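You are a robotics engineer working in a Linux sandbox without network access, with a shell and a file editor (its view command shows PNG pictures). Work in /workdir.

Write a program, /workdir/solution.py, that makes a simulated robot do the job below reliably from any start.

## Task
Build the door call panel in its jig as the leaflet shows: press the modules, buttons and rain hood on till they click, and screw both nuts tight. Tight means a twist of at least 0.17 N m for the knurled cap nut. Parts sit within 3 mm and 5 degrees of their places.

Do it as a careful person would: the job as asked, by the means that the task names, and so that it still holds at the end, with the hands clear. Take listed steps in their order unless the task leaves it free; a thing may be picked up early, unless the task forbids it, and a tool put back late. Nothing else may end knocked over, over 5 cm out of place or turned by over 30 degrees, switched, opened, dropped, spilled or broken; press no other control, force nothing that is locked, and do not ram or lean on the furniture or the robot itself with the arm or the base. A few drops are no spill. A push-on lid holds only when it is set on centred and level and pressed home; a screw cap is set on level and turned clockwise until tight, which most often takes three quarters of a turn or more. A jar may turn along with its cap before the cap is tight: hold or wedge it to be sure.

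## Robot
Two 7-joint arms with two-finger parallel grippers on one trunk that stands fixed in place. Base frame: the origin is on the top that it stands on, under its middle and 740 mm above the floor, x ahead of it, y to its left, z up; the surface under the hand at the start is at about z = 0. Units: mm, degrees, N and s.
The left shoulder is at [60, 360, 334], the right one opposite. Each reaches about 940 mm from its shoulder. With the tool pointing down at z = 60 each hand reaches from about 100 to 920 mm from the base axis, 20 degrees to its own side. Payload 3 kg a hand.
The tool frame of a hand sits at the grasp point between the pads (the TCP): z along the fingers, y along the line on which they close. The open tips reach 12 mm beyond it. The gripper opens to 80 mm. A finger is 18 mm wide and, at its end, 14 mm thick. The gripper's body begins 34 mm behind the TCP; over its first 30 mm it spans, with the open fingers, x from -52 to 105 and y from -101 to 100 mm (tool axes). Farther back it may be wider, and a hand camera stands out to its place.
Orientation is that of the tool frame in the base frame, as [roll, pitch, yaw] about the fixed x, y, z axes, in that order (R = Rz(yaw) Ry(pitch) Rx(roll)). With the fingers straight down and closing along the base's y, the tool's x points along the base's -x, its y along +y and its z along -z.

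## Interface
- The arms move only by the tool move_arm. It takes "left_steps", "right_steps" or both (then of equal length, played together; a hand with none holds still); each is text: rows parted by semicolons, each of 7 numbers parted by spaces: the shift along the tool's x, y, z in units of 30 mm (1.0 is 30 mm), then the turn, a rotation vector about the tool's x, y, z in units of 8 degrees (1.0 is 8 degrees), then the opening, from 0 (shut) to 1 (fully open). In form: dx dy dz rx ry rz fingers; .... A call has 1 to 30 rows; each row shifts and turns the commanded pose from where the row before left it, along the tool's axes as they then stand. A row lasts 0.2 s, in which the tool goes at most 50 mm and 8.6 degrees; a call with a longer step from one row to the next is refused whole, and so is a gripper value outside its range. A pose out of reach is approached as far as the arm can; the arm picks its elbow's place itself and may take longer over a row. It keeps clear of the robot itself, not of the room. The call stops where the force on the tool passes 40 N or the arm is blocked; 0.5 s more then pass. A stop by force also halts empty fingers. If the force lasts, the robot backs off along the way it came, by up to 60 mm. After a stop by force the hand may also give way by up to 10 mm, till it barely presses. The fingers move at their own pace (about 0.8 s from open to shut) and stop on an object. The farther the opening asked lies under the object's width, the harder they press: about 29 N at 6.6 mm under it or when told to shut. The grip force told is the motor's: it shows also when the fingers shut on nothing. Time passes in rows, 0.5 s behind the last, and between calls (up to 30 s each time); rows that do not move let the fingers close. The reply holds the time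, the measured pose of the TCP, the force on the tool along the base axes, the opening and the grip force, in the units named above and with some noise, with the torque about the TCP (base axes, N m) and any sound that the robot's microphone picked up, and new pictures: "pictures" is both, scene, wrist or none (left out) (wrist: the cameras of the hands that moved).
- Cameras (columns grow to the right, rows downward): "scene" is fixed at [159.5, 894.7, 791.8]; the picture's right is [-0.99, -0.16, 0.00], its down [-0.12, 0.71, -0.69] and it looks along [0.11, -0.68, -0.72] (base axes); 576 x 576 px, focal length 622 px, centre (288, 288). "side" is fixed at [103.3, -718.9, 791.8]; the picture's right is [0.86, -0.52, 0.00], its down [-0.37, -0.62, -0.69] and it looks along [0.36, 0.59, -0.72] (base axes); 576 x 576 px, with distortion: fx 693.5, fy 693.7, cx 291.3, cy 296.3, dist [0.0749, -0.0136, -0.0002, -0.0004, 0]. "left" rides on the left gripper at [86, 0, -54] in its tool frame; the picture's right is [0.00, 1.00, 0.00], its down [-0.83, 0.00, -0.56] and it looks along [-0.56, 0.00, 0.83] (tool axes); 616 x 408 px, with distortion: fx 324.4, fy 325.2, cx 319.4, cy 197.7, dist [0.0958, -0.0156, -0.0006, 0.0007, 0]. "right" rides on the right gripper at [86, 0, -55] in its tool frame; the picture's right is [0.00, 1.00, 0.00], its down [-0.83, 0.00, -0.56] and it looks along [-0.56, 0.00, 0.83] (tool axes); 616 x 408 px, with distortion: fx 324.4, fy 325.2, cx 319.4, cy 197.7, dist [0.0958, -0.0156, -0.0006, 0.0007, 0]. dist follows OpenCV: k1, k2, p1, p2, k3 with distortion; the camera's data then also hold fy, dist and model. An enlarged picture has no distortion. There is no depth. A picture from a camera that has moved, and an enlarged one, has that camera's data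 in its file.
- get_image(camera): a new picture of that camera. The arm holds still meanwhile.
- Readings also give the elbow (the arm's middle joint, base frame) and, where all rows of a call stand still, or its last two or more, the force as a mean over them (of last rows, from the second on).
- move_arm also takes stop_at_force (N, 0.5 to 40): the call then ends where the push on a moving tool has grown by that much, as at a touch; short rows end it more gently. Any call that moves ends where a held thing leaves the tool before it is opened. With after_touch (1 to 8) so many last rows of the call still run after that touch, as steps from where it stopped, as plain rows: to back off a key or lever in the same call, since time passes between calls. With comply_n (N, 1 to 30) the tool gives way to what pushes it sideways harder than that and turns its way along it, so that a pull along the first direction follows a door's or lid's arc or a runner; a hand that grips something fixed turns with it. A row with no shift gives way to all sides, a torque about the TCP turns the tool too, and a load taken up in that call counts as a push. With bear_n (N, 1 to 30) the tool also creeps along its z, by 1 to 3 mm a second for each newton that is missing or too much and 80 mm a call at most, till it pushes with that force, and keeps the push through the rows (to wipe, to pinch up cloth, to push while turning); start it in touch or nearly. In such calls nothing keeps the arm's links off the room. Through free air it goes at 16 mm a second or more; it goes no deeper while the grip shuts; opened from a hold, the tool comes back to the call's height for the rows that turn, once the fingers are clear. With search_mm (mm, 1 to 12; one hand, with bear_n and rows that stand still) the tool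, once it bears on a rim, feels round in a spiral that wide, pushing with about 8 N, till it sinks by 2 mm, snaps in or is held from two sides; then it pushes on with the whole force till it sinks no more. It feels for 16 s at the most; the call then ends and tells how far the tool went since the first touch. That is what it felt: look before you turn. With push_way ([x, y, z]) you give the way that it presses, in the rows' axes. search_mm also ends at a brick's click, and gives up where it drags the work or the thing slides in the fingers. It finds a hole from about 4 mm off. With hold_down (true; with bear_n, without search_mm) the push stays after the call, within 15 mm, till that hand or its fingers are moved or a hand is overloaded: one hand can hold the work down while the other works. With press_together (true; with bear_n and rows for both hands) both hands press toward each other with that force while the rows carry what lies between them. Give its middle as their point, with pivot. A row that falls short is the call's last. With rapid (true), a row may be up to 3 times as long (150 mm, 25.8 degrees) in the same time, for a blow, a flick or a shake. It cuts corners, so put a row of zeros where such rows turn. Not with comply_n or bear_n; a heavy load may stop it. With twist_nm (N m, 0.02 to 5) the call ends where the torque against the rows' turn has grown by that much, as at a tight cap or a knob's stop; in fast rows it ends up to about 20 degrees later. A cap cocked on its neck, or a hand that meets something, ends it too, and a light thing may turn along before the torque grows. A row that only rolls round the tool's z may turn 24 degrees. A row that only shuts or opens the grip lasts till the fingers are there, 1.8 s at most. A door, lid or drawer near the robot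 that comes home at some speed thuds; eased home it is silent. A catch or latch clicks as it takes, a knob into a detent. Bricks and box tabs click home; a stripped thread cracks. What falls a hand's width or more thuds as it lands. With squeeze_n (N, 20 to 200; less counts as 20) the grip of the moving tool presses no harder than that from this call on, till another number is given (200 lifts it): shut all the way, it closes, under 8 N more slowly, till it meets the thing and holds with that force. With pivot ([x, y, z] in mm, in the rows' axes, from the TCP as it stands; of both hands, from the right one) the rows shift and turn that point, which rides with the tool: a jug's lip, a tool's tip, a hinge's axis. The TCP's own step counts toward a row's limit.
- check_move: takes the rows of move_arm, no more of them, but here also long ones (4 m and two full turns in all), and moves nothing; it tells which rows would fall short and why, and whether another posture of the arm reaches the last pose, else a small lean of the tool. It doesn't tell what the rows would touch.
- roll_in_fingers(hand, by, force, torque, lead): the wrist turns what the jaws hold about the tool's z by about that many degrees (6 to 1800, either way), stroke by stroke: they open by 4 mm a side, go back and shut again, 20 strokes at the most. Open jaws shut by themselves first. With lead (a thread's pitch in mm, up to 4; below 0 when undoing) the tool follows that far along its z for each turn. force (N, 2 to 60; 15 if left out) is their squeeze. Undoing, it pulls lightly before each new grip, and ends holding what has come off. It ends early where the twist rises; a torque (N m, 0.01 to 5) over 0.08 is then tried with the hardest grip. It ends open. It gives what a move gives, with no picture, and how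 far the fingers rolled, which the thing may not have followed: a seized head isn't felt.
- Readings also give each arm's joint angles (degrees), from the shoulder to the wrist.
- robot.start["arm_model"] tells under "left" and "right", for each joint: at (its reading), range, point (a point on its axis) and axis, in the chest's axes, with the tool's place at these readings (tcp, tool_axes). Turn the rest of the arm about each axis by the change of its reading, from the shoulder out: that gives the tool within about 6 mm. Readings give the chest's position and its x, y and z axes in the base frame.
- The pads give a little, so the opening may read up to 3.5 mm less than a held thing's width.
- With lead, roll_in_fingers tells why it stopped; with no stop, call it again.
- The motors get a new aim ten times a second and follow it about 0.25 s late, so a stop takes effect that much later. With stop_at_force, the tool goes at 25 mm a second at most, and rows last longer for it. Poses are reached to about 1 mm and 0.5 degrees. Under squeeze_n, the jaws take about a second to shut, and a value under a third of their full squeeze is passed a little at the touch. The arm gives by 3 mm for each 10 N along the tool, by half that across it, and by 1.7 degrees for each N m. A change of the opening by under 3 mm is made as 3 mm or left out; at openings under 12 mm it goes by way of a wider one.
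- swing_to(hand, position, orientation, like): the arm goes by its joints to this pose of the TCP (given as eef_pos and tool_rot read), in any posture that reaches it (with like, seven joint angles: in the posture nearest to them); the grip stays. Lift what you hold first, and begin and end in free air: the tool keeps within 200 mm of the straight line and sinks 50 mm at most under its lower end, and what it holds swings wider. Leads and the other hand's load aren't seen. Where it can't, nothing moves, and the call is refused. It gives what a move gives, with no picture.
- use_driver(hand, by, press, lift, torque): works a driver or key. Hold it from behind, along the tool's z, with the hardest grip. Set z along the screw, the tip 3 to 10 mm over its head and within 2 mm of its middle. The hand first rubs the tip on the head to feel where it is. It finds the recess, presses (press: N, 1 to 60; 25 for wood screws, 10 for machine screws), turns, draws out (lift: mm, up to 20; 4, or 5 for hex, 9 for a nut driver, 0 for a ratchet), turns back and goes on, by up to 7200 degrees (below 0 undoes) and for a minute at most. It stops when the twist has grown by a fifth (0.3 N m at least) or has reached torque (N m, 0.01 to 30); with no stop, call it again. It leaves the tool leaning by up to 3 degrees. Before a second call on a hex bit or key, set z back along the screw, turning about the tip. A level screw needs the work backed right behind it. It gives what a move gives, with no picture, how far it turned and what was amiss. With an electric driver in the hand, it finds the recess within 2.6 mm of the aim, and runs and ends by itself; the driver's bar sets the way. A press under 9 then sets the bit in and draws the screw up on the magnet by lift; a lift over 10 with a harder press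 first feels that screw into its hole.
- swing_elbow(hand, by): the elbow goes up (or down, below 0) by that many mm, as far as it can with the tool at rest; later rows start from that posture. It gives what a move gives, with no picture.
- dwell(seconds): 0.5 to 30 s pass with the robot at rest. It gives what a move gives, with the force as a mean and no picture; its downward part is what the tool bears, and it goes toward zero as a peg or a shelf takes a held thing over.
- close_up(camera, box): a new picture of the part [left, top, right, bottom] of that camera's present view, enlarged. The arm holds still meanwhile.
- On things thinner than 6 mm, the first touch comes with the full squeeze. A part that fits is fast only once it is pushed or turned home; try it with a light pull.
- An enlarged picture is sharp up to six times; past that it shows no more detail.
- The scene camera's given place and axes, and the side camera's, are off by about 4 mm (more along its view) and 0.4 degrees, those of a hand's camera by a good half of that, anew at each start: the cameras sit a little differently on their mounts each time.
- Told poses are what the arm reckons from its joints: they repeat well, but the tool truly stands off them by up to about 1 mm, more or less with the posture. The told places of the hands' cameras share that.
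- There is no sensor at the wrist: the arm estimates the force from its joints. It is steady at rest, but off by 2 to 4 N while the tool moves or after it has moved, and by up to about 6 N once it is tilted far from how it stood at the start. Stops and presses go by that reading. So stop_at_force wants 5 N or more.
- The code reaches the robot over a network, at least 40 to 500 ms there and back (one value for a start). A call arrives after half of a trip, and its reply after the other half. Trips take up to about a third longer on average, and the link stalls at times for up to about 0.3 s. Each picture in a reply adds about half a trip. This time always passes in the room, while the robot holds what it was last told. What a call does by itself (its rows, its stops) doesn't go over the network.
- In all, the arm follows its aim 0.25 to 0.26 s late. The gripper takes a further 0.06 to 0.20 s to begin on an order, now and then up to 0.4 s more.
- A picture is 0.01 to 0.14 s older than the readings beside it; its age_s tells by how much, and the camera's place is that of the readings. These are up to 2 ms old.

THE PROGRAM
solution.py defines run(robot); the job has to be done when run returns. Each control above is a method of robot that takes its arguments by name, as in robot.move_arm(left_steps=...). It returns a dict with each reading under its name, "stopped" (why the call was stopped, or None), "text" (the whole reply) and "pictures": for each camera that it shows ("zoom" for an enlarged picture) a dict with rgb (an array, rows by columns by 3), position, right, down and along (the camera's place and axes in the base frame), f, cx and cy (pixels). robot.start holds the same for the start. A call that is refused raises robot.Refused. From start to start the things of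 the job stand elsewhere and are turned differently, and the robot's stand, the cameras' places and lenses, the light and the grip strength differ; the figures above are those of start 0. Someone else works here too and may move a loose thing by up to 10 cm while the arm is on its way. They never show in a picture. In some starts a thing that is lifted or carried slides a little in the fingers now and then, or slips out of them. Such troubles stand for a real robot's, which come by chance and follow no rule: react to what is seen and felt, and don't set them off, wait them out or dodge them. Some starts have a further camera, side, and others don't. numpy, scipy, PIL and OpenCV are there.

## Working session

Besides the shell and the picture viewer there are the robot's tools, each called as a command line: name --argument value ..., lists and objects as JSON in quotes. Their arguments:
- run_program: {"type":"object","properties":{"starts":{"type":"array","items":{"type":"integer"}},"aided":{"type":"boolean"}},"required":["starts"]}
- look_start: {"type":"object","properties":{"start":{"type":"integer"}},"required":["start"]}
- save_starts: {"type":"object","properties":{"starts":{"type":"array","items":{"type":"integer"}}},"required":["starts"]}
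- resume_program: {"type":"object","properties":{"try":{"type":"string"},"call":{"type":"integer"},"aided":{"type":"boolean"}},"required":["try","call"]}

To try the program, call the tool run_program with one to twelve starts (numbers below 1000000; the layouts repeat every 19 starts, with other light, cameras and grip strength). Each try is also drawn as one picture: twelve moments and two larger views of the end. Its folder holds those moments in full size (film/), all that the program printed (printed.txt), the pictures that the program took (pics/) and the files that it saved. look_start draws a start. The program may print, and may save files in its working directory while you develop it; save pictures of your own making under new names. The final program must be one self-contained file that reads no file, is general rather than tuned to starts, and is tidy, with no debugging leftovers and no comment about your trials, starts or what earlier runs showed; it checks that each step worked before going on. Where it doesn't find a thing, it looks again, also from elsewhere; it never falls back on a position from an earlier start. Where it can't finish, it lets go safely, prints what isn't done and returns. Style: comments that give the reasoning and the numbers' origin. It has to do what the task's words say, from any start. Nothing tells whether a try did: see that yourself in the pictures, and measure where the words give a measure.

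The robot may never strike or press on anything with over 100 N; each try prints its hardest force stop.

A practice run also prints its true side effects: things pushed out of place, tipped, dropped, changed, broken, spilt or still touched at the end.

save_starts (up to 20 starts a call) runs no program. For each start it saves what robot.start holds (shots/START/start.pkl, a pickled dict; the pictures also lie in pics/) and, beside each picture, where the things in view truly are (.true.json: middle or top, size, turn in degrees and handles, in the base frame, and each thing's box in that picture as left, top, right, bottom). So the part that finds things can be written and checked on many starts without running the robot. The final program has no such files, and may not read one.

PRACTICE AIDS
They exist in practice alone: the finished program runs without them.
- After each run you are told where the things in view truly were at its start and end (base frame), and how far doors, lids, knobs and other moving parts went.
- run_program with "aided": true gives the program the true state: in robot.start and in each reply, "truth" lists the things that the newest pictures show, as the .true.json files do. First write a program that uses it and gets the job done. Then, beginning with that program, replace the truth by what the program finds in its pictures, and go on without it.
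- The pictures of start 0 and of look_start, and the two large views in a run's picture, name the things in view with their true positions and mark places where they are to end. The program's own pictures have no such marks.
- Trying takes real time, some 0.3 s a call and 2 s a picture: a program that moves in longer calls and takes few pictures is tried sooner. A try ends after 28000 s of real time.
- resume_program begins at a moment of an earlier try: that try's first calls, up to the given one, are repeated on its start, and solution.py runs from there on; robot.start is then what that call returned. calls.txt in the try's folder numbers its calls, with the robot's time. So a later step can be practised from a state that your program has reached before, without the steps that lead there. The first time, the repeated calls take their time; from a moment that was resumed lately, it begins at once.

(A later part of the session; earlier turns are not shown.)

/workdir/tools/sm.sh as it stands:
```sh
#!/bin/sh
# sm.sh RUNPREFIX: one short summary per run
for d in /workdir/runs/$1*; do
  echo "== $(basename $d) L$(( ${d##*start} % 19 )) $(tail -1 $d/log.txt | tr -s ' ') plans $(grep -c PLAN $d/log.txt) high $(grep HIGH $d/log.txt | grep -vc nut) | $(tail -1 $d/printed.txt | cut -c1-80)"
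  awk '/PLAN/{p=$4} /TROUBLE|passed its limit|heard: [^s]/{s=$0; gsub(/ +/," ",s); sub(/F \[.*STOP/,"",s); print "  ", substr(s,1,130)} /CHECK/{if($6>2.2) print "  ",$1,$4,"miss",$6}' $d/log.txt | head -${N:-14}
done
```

run_program --starts '[4066,4068,4069,4070,4071,4073,4074,4076,4077,4080,4082,4083]'

```text
start 4066: the program ran to its end; ended at 1968 s after 1196 calls; force stops 0; side effects: none; picture: runs/049_start4066/film.png
truly, at the start (base frame, mm): panel backplate middle [335.0, 101.0, 21.0], turned -94.0 degrees; long bus board middle [348.0, 469.0, 9.0], turned 87.0 degrees; panel fascia middle [432.0, 94.0, 10.0], turned -81.0 degrees; camera module middle [631.0, -230.0, 13.0], turned 68.0 degrees; speaker module middle [367.0, -191.0, 13.0], turned 137.0 degrees; red flat button middle [372.0, -246.0, 9.0], turned -1.0 degrees; yellow flat button middle [458.0, -270.0, 9.0], turned -118.0 degrees; green flat button middle [318.0, -113.0, 9.0], turned 31.0 degrees; blue flat button middle [188.0, 102.0, 9.0], turned 135.0 degrees; reader module middle [181.0, -202.0, 13.0], turned -134.0 degrees; knurled cap nut middle [455.0, -219.0, 7.0], turned 49.0 degrees; knurled cap nut middle [457.0, -159.0, 7.0], turned -128.0 degrees; rain hood middle [302.0, -286.0, 17.0], turned -149.0 degrees; leaflet middle [629.0, 195.0, 133.0], turned -96.0 degrees; wire reel middle [686.0, -510.0, 24.0], turned -83.0 degrees; sealed screw tub middle [696.0, -400.0, 32.0], turned -86.0 degrees
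truly, at the end (base frame, mm): panel backplate middle [256.0, 100.0, 31.0], turned -90.0 degrees; long bus board middle [257.0, 101.0, 29.0], turned -90.0 degrees; panel fascia middle [257.0, 101.0, 36.0], turned -90.0 degrees; camera module middle [257.0, 199.0, 35.0], turned -90.0 degrees; speaker module middle [257.0, 161.0, 35.0], turned -90.0 degrees; red flat button middle [257.0, 109.0, 35.0], turned -90.0 degrees; yellow flat button middle [257.0, 87.0, 35.0], turned 90.0 degrees; green flat button middle [257.0, 65.0, 35.0], turned 91.0 degrees; blue flat button middle [257.0, 43.0, 35.0], turned 90.0 degrees; reader module middle [257.0, 8.0, 35.0], turned -90.0 degrees; knurled cap nut middle [256.0, 229.0, 52.0], turned 115.0 degrees; knurled cap nut middle [256.0, -29.0, 52.0], turned -110.0 degrees; rain hood middle [257.0, 219.0, 54.0], turned -90.0 degrees
The panel is built.

start 4068: the program ran to its end; ended at 1586 s after 996 calls; force stops 0; side effects: none; picture: runs/049_start4068/film.png
truly, at the start (base frame, mm): panel backplate middle [330.0, 85.0, 21.0], turned -90.0 degrees; long bus board middle [461.0, 370.0, 9.0], turned -9.0 degrees; panel fascia middle [471.0, 118.0, 10.0], turned -91.0 degrees; camera module middle [324.0, -313.0, 13.0], turned -162.0 degrees; speaker module middle [529.0, -307.0, 13.0], turned 99.0 degrees; red flat button middle [345.0, -129.0, 9.0], turned -70.0 degrees; yellow flat button middle [401.0, 20.0, 9.0], turned -20.0 degrees; green flat button middle [428.0, -281.0, 9.0], turned -62.0 degrees; blue flat button middle [472.0, -382.0, 9.0], turned -151.0 degrees; reader module middle [477.0, -178.0, 13.0], turned -149.0 degrees; knurled cap nut middle [404.0, -218.0, 7.0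], turned -68.0 degrees; knurled cap nut middle [164.0, -16.0, 7.0], turned -79.0 degrees; rain hood middle [306.0, -222.0, 17.0], turned -94.0 degrees; leaflet middle [648.0, 36.0, 133.0], turned -87.0 degrees; sealed screw tub middle [696.0, -450.0, 32.0], turned -86.0 degrees; wire reel middle [686.0, -560.0, 24.0], turned -83.0 degrees
truly, at the end (base frame, mm): panel backplate middle [256.0, 49.0, 31.0], turned -90.0 degrees; long bus board middle [256.0, 50.0, 29.0], turned -90.0 degrees; panel fascia middle [256.0, 50.0, 36.0], turned -90.0 degrees; camera module middle [256.0, 148.0, 35.0], turned -90.0 degrees; speaker module middle [256.0, 110.0, 35.0], turned -90.0 degrees; red flat button middle [256.0, 58.0, 35.0], turned -90.0 degrees; yellow flat button middle [256.0, 36.0, 35.0], turned -90.0 degrees; green flat button middle [256.0, 14.0, 35.0], turned -89.0 degrees; blue flat button middle [256.0, -8.0, 35.0], turned 90.0 degrees; reader module middle [256.0, -43.0, 35.0], turned 90.0 degrees; knurled cap nut middle [257.0, -80.0, 52.0], turned 8.0 degrees; knurled cap nut middle [256.0, 178.0, 52.0], turned -174.0 degrees; rain hood middle [256.0, 168.0, 54.0], turned -90.0 degrees
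The panel is built.

start 4069: the program ran to its end; ended at 2080 s after 1085 calls; force stops 0; side effects: none; picture: runs/049_start4069/film.png
truly, at the start (base frame, mm): panel backplate middle [388.0, 16.0, 21.0], turned -90.0 degrees; long bus board middle [171.0, 201.0, 9.0], turned 59.0 degrees; panel fascia middle [457.0, 119.0, 10.0], turned -92.0 degrees; camera module middle [445.0, -127.0, 13.0], turned 9.0 degrees; speaker module middle [191.0, -313.0, 13.0], turned 113.0 degrees; red flat button middle [467.0, -310.0, 9.0], turned 70.0 degrees; yellow flat button middle [385.0, -396.0, 9.0], turned -102.0 degrees; green flat button middle [172.0, -235.0, 9.0], turned -17.0 degrees; blue flat button middle [365.0, -215.0, 9.0], turned -162.0 degrees; reader module middle [486.0, -393.0, 13.0], turned 55.0 degrees; knurled cap nut middle [349.0, -313.0, 7.0], turned 65.0 degrees; knurled cap nut middle [441.0, -234.0, 7.0], turned 109.0 degrees; rain hood middle [247.0, -526.0, 17.0], turned -85.0 degrees; leaflet middle [645.0, -1.0, 133.0], turned -98.0 degrees; sealed screw tub middle [696.0, -550.0, 32.0], turned -86.0 degrees; wire reel middle [686.0, -660.0, 24.0], turned -83.0 degrees
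truly, at the end (base frame, mm): panel backplate middle [256.0, -50.0, 31.0], turned -90.0 degrees; long bus board middle [255.0, -49.0, 29.0], turned -90.0 degrees; panel fascia middle [256.0, -50.0, 36.0], turned -90.0 degrees; camera module middle [256.0, 49.0, 35.0], turned 90.0 degrees; speaker module middle [256.0, 11.0, 35.0], turned 90.0 degrees; red flat button middle [256.0, -41.0, 35.0], turned -90.0 degrees; yellow flat button middle [255.0, -63.0, 35.0], turned 90.0 degrees; green flat button middle [255.0, -85.0, 35.0], turned -91.0 degrees; blue flat button middle [255.0, -107.0, 35.0], turned -90.0 degrees; reader module middle [255.0, -142.0, 35.0], turned 90.0 degrees; knurled cap nut middle [256.0, 79.0, 52.0], turned 142.0 degrees; knurled cap nut middle [255.0, -179.0, 52.0], turned 176.0 degrees; rain hood middle [256.0, 68.0, 54.0], turned -90.0 degrees
The panel is built.

start 4070: the program ran to its end; ended at 2250 s after 1421 calls; force stops 0; side effects: none; picture: runs/049_start4070/film.png
truly, at the start (base frame, mm): panel backplate middle [356.0, 270.0, 21.0], turned -88.0 degrees; long bus board middle [169.0, 540.0, 9.0], turned -116.0 degrees; panel fascia middle [435.0, 274.0, 10.0], turned -88.0 degrees; camera module middle [513.0, -26.0, 13.0], turned 7.0 degrees; speaker module middle [205.0, -93.0, 13.0], turned -92.0 degrees; red flat button middle [155.0, 136.0, 9.0], turned -134.0 degrees; yellow flat button middle [440.0, -92.0, 9.0], turned 38.0 degrees; green flat button middle [517.0, 101.0, 9.0], turned 161.0 degrees; blue flat button middle [142.0, 36.0, 9.0], turned 104.0 degrees; reader module middle [407.0, 65.0, 13.0], turned -173.0 degrees; knurled cap nut middle [38.0, -77.0, 7.0], turned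 84.0 degrees; knurled cap nut middle [373.0, 7.0, 7.0], turned 46.0 degrees; rain hood middle [415.0, -176.0, 17.0], turned 96.0 degrees; leaflet middle [643.0, 364.0, 133.0], turned -97.0 degrees; sealed screw tub middle [696.0, -250.0, 32.0], turned -86.0 degrees; wire reel middle [686.0, -360.0, 24.0], turned -83.0 degrees
truly, at the end (base frame, mm): panel backplate middle [256.0, 250.0, 31.0], turned -90.0 degrees; long bus board middle [256.0, 251.0, 29.0], turned -90.0 degrees; panel fascia middle [256.0, 251.0, 36.0], turned -90.0 degrees; camera module middle [256.0, 349.0, 35.0], turned 90.0 degrees; speaker module middle [256.0, 311.0, 35.0], turned 90.0 degrees; red flat button middle [256.0, 259.0, 35.0], turned -89.0 degrees; yellow flat button middle [256.0, 237.0, 35.0], turned -90.0 degrees; green flat button middle [256.0, 215.0, 35.0], turned -90.0 degrees; blue flat button middle [257.0, 193.0, 35.0], turned -89.0 degrees; reader module middle [257.0, 158.0, 35.0], turned -90.0 degrees; knurled cap nut middle [256.0, 379.0, 52.0], turned -124.0 degrees; knurled cap nut middle [256.0, 121.0, 52.0], turned 63.0 degrees; rain hood middle [256.0, 368.0, 54.0], turned -89.0 degrees
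The panel is built.

start 4071: the program ran to its end; ended at 1771 s after 1185 calls; force stops 0; side effects: none; picture: runs/049_start4071/film.png
truly, at the start (base frame, mm): panel backplate middle [359.0, 318.0, 21.0], turned -81.0 degrees; long bus board middle [277.0, 593.0, 9.0], turned 48.0 degrees; panel fascia middle [468.0, 442.0, 10.0], turned -88.0 degrees; camera module middle [505.0, -20.0, 13.0], turned -48.0 degrees; speaker module middle [295.0, -129.0, 13.0], turned 125.0 degrees; red flat button middle [102.0, 202.0, 9.0], turned 68.0 degrees; yellow flat button middle [129.0, 64.0, 9.0], turned -22.0 degrees; green flat button middle [442.0, 224.0, 9.0], turned 42.0 degrees; blue flat button middle [381.0, 113.0, 9.0], turned 149.0 degrees; reader module middle [277.0, -266.0, 13.0], turned 7.0 degrees; knurled cap nut middle [417.0, -231.0, 7.0], turned -146.0 degrees; knurled cap nut middle [220.0, 25.0, 7.0], turned -175.0 degrees; rain hood middle [343.0, -39.0, 17.0], turned -37.0 degrees; leaflet middle [646.0, 265.0, 133.0], turned -91.0 degrees; sealed screw tub middle [696.0, -250.0, 32.0], turned -86.0 degrees; wire reel middle [686.0, -360.0, 24.0], turned -83.0 degrees
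truly, at the end (base frame, mm): panel backplate middle [256.0, 251.0, 31.0], turned -90.0 degrees; long bus board middle [256.0, 251.0, 29.0], turned -90.0 degrees; panel fascia middle [257.0, 251.0, 36.0], turned -90.0 degrees; camera module middle [256.0, 349.0, 35.0], turned 90.0 degrees; speaker module middle [256.0, 311.0, 35.0], turned 90.0 degrees; red flat button middle [256.0, 259.0, 35.0], turned 90.0 degrees; yellow flat button middle [256.0, 237.0, 35.0], turned 90.0 degrees; green flat button middle [256.0, 215.0, 35.0], turned -89.0 degrees; blue flat button middle [256.0, 193.0, 35.0], turned -90.0 degrees; reader module middle [256.0, 158.0, 35.0], turned -90.0 degrees; knurled cap nut middle [257.0, 122.0, 52.0], turned 150.0 degrees; knurled cap nut middle [256.0, 380.0, 52.0], turned 10.0 degrees; rain hood middle [257.0, 369.0, 54.0], turned -89.0 degrees
The panel is built.

start 4073: the program ran to its end; ended at 1753 s after 1120 calls; force stops 0; side effects: none; picture: runs/049_start4073/film.png
truly, at the start (base frame, mm): panel backplate middle [353.0, 278.0, 21.0], turned 97.0 degrees; long bus board middle [417.0, 579.0, 9.0], turned 92.0 degrees; panel fascia middle [437.0, 223.0, 10.0], turned -89.0 degrees; camera module middle [299.0, -209.0, 13.0], turned 178.0 degrees; speaker module middle [407.0, -58.0, 13.0], turned 160.0 degrees; red flat button middle [158.0, -120.0, 9.0], turned -129.0 degrees; yellow flat button middle [327.0, 71.0, 9.0], turned 134.0 degrees; green flat button middle [176.0, 105.0, 9.0], turned -99.0 degrees; blue flat button middle [548.0, -177.0, 9.0], turned 93.0 degrees; reader module middle [470.0, -38.0, 13.0], turned -141.0 degrees; knurled cap nut middle [320.0, -55.0, 7.0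], turned -62.0 degrees; knurled cap nut middle [404.0, 6.0, 7.0], turned 153.0 degrees; rain hood middle [97.0, 118.0, 17.0], turned -168.0 degrees; sealed screw tub middle [696.0, -300.0, 32.0], turned -86.0 degrees; leaflet middle [629.0, 262.0, 133.0], turned -76.0 degrees; wire reel middle [686.0, -410.0, 24.0], turned -83.0 degrees
truly, at the end (base frame, mm): panel backplate middle [256.0, 200.0, 31.0], turned -90.0 degrees; long bus board middle [256.0, 200.0, 29.0], turned -90.0 degrees; panel fascia middle [256.0, 199.0, 36.0], turned -90.0 degrees; camera module middle [257.0, 298.0, 35.0], turned 90.0 degrees; speaker module middle [256.0, 260.0, 35.0], turned 90.0 degrees; red flat button middle [256.0, 208.0, 35.0], turned 90.0 degrees; yellow flat button middle [256.0, 186.0, 35.0], turned 90.0 degrees; green flat button middle [255.0, 164.0, 35.0], turned 90.0 degrees; blue flat button middle [255.0, 142.0, 35.0], turned 90.0 degrees; reader module middle [255.0, 107.0, 35.0], turned 90.0 degrees; knurled cap nut middle [255.0, 71.0, 52.0], turned -169.0 degrees; knurled cap nut middle [257.0, 329.0, 53.0], turned -132.0 degrees; rain hood middle [256.0, 317.0, 54.0], turned -90.0 degrees
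The panel is built.

start 4074: the program ran to its end; ended at 1771 s after 1167 calls; force stops 1, the hardest at 42 N; side effects: none; picture: runs/049_start4074/film.png
truly, at the start (base frame, mm): panel backplate middle [354.0, 300.0, 21.0], turned -96.0 degrees; long bus board middle [246.0, 691.0, 9.0], turned -9.0 degrees; panel fascia middle [447.0, 261.0, 10.0], turned -93.0 degrees; camera module middle [386.0, -52.0, 13.0], turned 78.0 degrees; speaker module middle [532.0, 88.0, 13.0], turned -166.0 degrees; red flat button middle [305.0, -99.0, 9.0], turned 58.0 degrees; yellow flat button middle [108.0, -218.0, 9.0], turned 135.0 degrees; green flat button middle [294.0, -31.0, 9.0], turned -50.0 degrees; blue flat button middle [132.0, 108.0, 9.0], turned 66.0 degrees; reader module middle [395.0, 7.0, 13.0], turned 73.0 degrees; knurled cap nut middle [199.0, 131.0, 7.0], turned -62.0 degrees; knurled cap nut middle [645.0, 70.0, 7.0], turned 42.0 degrees; rain hood middle [367.0, -230.0, 17.0], turned -63.0 degrees; leaflet middle [641.0, 348.0, 133.0], turned -79.0 degrees; sealed screw tub middle [696.0, -250.0, 32.0], turned -86.0 degrees; wire reel middle [686.0, -360.0, 24.0], turned -83.0 degrees
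truly, at the end (base frame, mm): panel backplate middle [256.0, 250.0, 31.0], turned -90.0 degrees; long bus board middle [256.0, 250.0, 29.0], turned -90.0 degrees; panel fascia middle [256.0, 250.0, 36.0], turned -90.0 degrees; camera module middle [256.0, 348.0, 35.0], turned 93.0 degrees; speaker module middle [256.0, 310.0, 35.0], turned -90.0 degrees; red flat button middle [256.0, 258.0, 35.0], turned -90.0 degrees; yellow flat button middle [256.0, 236.0, 35.0], turned -90.0 degrees; green flat button middle [256.0, 214.0, 35.0], turned -90.0 degrees; blue flat button middle [256.0, 192.0, 35.0], turned 90.0 degrees; reader module middle [256.0, 157.0, 35.0], turned 90.0 degrees; knurled cap nut middle [257.0, 121.0, 52.0], turned 127.0 degrees; knurled cap nut middle [256.0, 379.0, 52.0], turned 108.0 degrees; rain hood middle [256.0, 368.0, 54.0], turned -89.0 degrees
The panel is built.

start 4076: the program ran to its end; ended at 2317 s after 1306 calls; force stops 0; side effects: none; picture: runs/049_start4076/film.png
truly, at the start (base frame, mm): panel backplate middle [347.0, 82.0, 21.0], turned -91.0 degrees; long bus board middle [381.0, 500.0, 9.0], turned 167.0 degrees; panel fascia middle [439.0, 215.0, 10.0], turned -92.0 degrees; camera module middle [180.0, -19.0, 13.0], turned -163.0 degrees; speaker module middle [295.0, -219.0, 13.0], turned 133.0 degrees; red flat button middle [377.0, -146.0, 9.0], turned -147.0 degrees; yellow flat button middle [453.0, 0.0, 9.0], turned 53.0 degrees; green flat button middle [135.0, 114.0, 9.0], turned -15.0 degrees; blue flat button middle [195.0, 87.0, 9.0], turned -68.0 degrees; reader module middle [175.0, -158.0, 13.0], turned -56.0 degrees; knurled cap nut middle [301.0, -126.0, 7.0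], turned 133.0 degrees; knurled cap nut middle [198.0, -92.0, 7.0], turned 163.0 degrees; rain hood middle [494.0, -193.0, 17.0], turned 51.0 degrees; leaflet middle [656.0, 160.0, 133.0], turned -84.0 degrees; sealed screw tub middle [696.0, -300.0, 32.0], turned -86.0 degrees; wire reel middle [686.0, -410.0, 24.0], turned -83.0 degrees
truly, at the end (base frame, mm): panel backplate middle [256.0, 200.0, 31.0], turned -90.0 degrees; long bus board middle [256.0, 201.0, 29.0], turned -89.0 degrees; panel fascia middle [256.0, 200.0, 36.0], turned -90.0 degrees; camera module middle [255.0, 299.0, 35.0], turned 90.0 degrees; speaker module middle [255.0, 261.0, 35.0], turned 91.0 degrees; red flat button middle [256.0, 209.0, 35.0], turned -89.0 degrees; yellow flat button middle [256.0, 187.0, 35.0], turned 91.0 degrees; green flat button middle [256.0, 165.0, 35.0], turned -89.0 degrees; blue flat button middle [256.0, 143.0, 35.0], turned 90.0 degrees; reader module middle [257.0, 108.0, 35.0], turned 90.0 degrees; knurled cap nut middle [257.0, 71.0, 52.0], turned 115.0 degrees; knurled cap nut middle [256.0, 329.0, 52.0], turned -30.0 degrees; rain hood middle [256.0, 318.0, 54.0], turned -89.0 degrees
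The panel is built.

start 4077: the program ran to its end; ended at 2097 s after 1296 calls; force stops 0; side effects: none; picture: runs/049_start4077/film.png
truly, at the start (base frame, mm): panel backplate middle [354.0, 289.0, 21.0], turned -81.0 degrees; long bus board middle [347.0, 644.0, 9.0], turned 122.0 degrees; panel fascia middle [458.0, 318.0, 10.0], turned -86.0 degrees; camera module middle [119.0, -60.0, 13.0], turned 154.0 degrees; speaker module middle [220.0, -208.0, 13.0], turned 130.0 degrees; red flat button middle [544.0, -138.0, 9.0], turned 0.0 degrees; yellow flat button middle [378.0, -25.0, 9.0], turned 23.0 degrees; green flat button middle [173.0, 6.0, 9.0], turned -91.0 degrees; blue flat button middle [383.0, 41.0, 9.0], turned -20.0 degrees; reader module middle [462.0, -12.0, 13.0], turned 5.0 degrees; knurled cap nut middle [316.0, 94.0, 7.0], turned 108.0 degrees; knurled cap nut middle [477.0, -212.0, 7.0], turned -102.0 degrees; rain hood middle [322.0, -180.0, 17.0], turned -154.0 degrees; leaflet middle [645.0, 235.0, 133.0], turned -94.0 degrees; sealed screw tub middle [696.0, -250.0, 32.0], turned -86.0 degrees; wire reel middle [686.0, -360.0, 24.0], turned -83.0 degrees
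truly, at the end (base frame, mm): panel backplate middle [257.0, 250.0, 31.0], turned -90.0 degrees; long bus board middle [256.0, 250.0, 29.0], turned -90.0 degrees; panel fascia middle [256.0, 250.0, 36.0], turned -90.0 degrees; camera module middle [256.0, 348.0, 35.0], turned -89.0 degrees; speaker module middle [256.0, 310.0, 35.0], turned -89.0 degrees; red flat button middle [256.0, 258.0, 35.0], turned -90.0 degrees; yellow flat button middle [256.0, 236.0, 35.0], turned 89.0 degrees; green flat button middle [256.0, 214.0, 35.0], turned 90.0 degrees; blue flat button middle [256.0, 192.0, 35.0], turned -90.0 degrees; reader module middle [256.0, 157.0, 35.0], turned 90.0 degrees; knurled cap nut middle [257.0, 379.0, 52.0], turned 83.0 degrees; knurled cap nut middle [256.0, 121.0, 52.0], turned -29.0 degrees; rain hood middle [256.0, 368.0, 54.0], turned -89.0 degrees
The panel is built.

start 4080: the program ran to its end; ended at 1821 s after 1213 calls; force stops 0; side effects: none; picture: runs/049_start4080/film.png
truly, at the start (base frame, mm): panel backplate middle [354.0, 267.0, 21.0], turned -91.0 degrees; long bus board middle [389.0, 636.0, 9.0], turned 93.0 degrees; panel fascia middle [451.0, 274.0, 10.0], turned -94.0 degrees; camera module middle [470.0, 49.0, 13.0], turned -66.0 degrees; speaker module middle [519.0, -55.0, 13.0], turned 95.0 degrees; red flat button middle [427.0, 1.0, 9.0], turned 91.0 degrees; yellow flat button middle [330.0, -11.0, 9.0], turned -102.0 degrees; green flat button middle [209.0, -7.0, 9.0], turned 171.0 degrees; blue flat button middle [212.0, -156.0, 9.0], turned 104.0 degrees; reader module middle [337.0, -179.0, 13.0], turned 28.0 degrees; knurled cap nut middle [523.0, -143.0, 7.0], turned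 -18.0 degrees; knurled cap nut middle [349.0, -99.0, 7.0], turned -106.0 degrees; rain hood middle [177.0, -229.0, 17.0], turned 66.0 degrees; leaflet middle [658.0, 133.0, 133.0], turned -88.0 degrees; sealed screw tub middle [696.0, -250.0, 32.0], turned -86.0 degrees; wire reel middle [686.0, -360.0, 24.0], turned -83.0 degrees
truly, at the end (base frame, mm): panel backplate middle [257.0, 251.0, 31.0], turned -90.0 degrees; long bus board middle [257.0, 251.0, 29.0], turned -90.0 degrees; panel fascia middle [257.0, 250.0, 36.0], turned -90.0 degrees; camera module middle [257.0, 349.0, 35.0], turned 90.0 degrees; speaker module middle [257.0, 311.0, 35.0], turned 90.0 degrees; red flat button middle [257.0, 259.0, 35.0], turned 90.0 degrees; yellow flat button middle [257.0, 237.0, 35.0], turned 90.0 degrees; green flat button middle [257.0, 215.0, 35.0], turned -90.0 degrees; blue flat button middle [257.0, 193.0, 35.0], turned 90.0 degrees; reader module middle [257.0, 158.0, 35.0], turned -90.0 degrees; knurled cap nut middle [257.0, 380.0, 52.0], turned -132.0 degrees; knurled cap nut middle [257.0, 122.0, 52.0], turned 144.0 degrees; rain hood middle [257.0, 368.0, 54.0], turned -89.0 degrees
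The panel is built.

start 4082: the program ran to its end; ended at 2458 s after 1515 calls; force stops 0; side effects: none; picture: runs/049_start4082/film.png
truly, at the start (base frame, mm): panel backplate middle [361.0, 206.0, 21.0], turned -95.0 degrees; long bus board middle [346.0, 639.0, 9.0], turned 23.0 degrees; panel fascia middle [441.0, 260.0, 10.0], turned -89.0 degrees; camera module middle [257.0, 6.0, 13.0], turned 180.0 degrees; speaker module middle [197.0, -206.0, 13.0], turned -97.0 degrees; red flat button middle [496.0, 256.0, 9.0], turned 7.0 degrees; yellow flat button middle [299.0, -148.0, 9.0], turned -168.0 degrees; green flat button middle [498.0, 136.0, 9.0], turned 106.0 degrees; blue flat button middle [106.0, 17.0, 9.0], turned -38.0 degrees; reader module middle [107.0, -139.0, 13.0], turned 99.0 degrees; knurled cap nut middle [495.0, -97.0, 7.0], turned -178.0 degrees; knurled cap nut middle [388.0, -137.0, 7.0], turned 128.0 degrees; rain hood middle [427.0, 4.0, 17.0], turned -45.0 degrees; leaflet middle [635.0, 253.0, 133.0], turned -91.0 degrees; sealed screw tub middle [696.0, -250.0, 32.0], turned -86.0 degrees; wire reel middle [686.0, -360.0, 24.0], turned -83.0 degrees
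truly, at the end (base frame, mm): panel backplate middle [257.0, 250.0, 31.0], turned -90.0 degrees; long bus board middle [257.0, 251.0, 29.0], turned -90.0 degrees; panel fascia middle [257.0, 250.0, 36.0], turned -90.0 degrees; camera module middle [257.0, 349.0, 35.0], turned -90.0 degrees; speaker module middle [257.0, 311.0, 35.0], turned 90.0 degrees; red flat button middle [257.0, 259.0, 35.0], turned 90.0 degrees; yellow flat button middle [257.0, 237.0, 35.0], turned 90.0 degrees; green flat button middle [257.0, 215.0, 35.0], turned -90.0 degrees; blue flat button middle [257.0, 193.0, 35.0], turned -90.0 degrees; reader module middle [257.0, 158.0, 35.0], turned 90.0 degrees; knurled cap nut middle [257.0, 379.0, 52.0], turned -116.0 degrees; knurled cap nut middle [257.0, 121.0, 52.0], turned 100.0 degrees; rain hood middle [258.0, 368.0, 54.0], turned -89.0 degrees
The panel is built.

start 4083: the program ran to its end; ended at 2332 s after 1245 calls; force stops 0; side effects: none; picture: runs/049_start4083/film.png
truly, at the start (base frame, mm): panel backplate middle [326.0, 310.0, 21.0], turned -90.0 degrees; long bus board middle [196.0, 511.0, 9.0], turned -169.0 degrees; panel fascia middle [431.0, 350.0, 10.0], turned -77.0 degrees; camera module middle [264.0, 47.0, 13.0], turned 149.0 degrees; speaker module middle [328.0, -198.0, 13.0], turned 44.0 degrees; red flat button middle [455.0, -148.0, 9.0], turned 12.0 degrees; yellow flat button middle [176.0, 83.0, 9.0], turned -4.0 degrees; green flat button middle [343.0, -75.0, 9.0], turned 0.0 degrees; blue flat button middle [173.0, -21.0, 9.0], turned 126.0 degrees; reader module middle [399.0, 73.0, 13.0], turned -115.0 degrees; knurled cap nut middle [193.0, 206.0, 7.0],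 turned 49.0 degrees; knurled cap nut middle [97.0, -11.0, 7.0], turned -42.0 degrees; rain hood middle [411.0, -49.0, 17.0], turned -100.0 degrees; leaflet middle [637.0, 133.0, 133.0], turned -87.0 degrees; sealed screw tub middle [696.0, -250.0, 32.0], turned -86.0 degrees; wire reel middle [686.0, -360.0, 24.0], turned -83.0 degrees
truly, at the end (base frame, mm): panel backplate middle [257.0, 250.0, 31.0], turned -90.0 degrees; long bus board middle [257.0, 251.0, 29.0], turned -90.0 degrees; panel fascia middle [257.0, 250.0, 36.0], turned -90.0 degrees; camera module middle [257.0, 349.0, 35.0], turned -90.0 degrees; speaker module middle [257.0, 311.0, 35.0], turned -91.0 degrees; red flat button middle [257.0, 259.0, 35.0], turned 90.0 degrees; yellow flat button middle [257.0, 237.0, 35.0], turned -90.0 degrees; green flat button middle [257.0, 215.0, 35.0], turned -90.0 degrees; blue flat button middle [257.0, 193.0, 35.0], turned -90.0 degrees; reader module middle [257.0, 158.0, 35.0], turned 90.0 degrees; knurled cap nut middle [257.0, 379.0, 52.0], turned 41.0 degrees; knurled cap nut middle [257.0, 121.0, 52.0], turned 19.0 degrees; rain hood middle [257.0, 368.0, 54.0], turned -89.0 degrees
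The panel is built.
```

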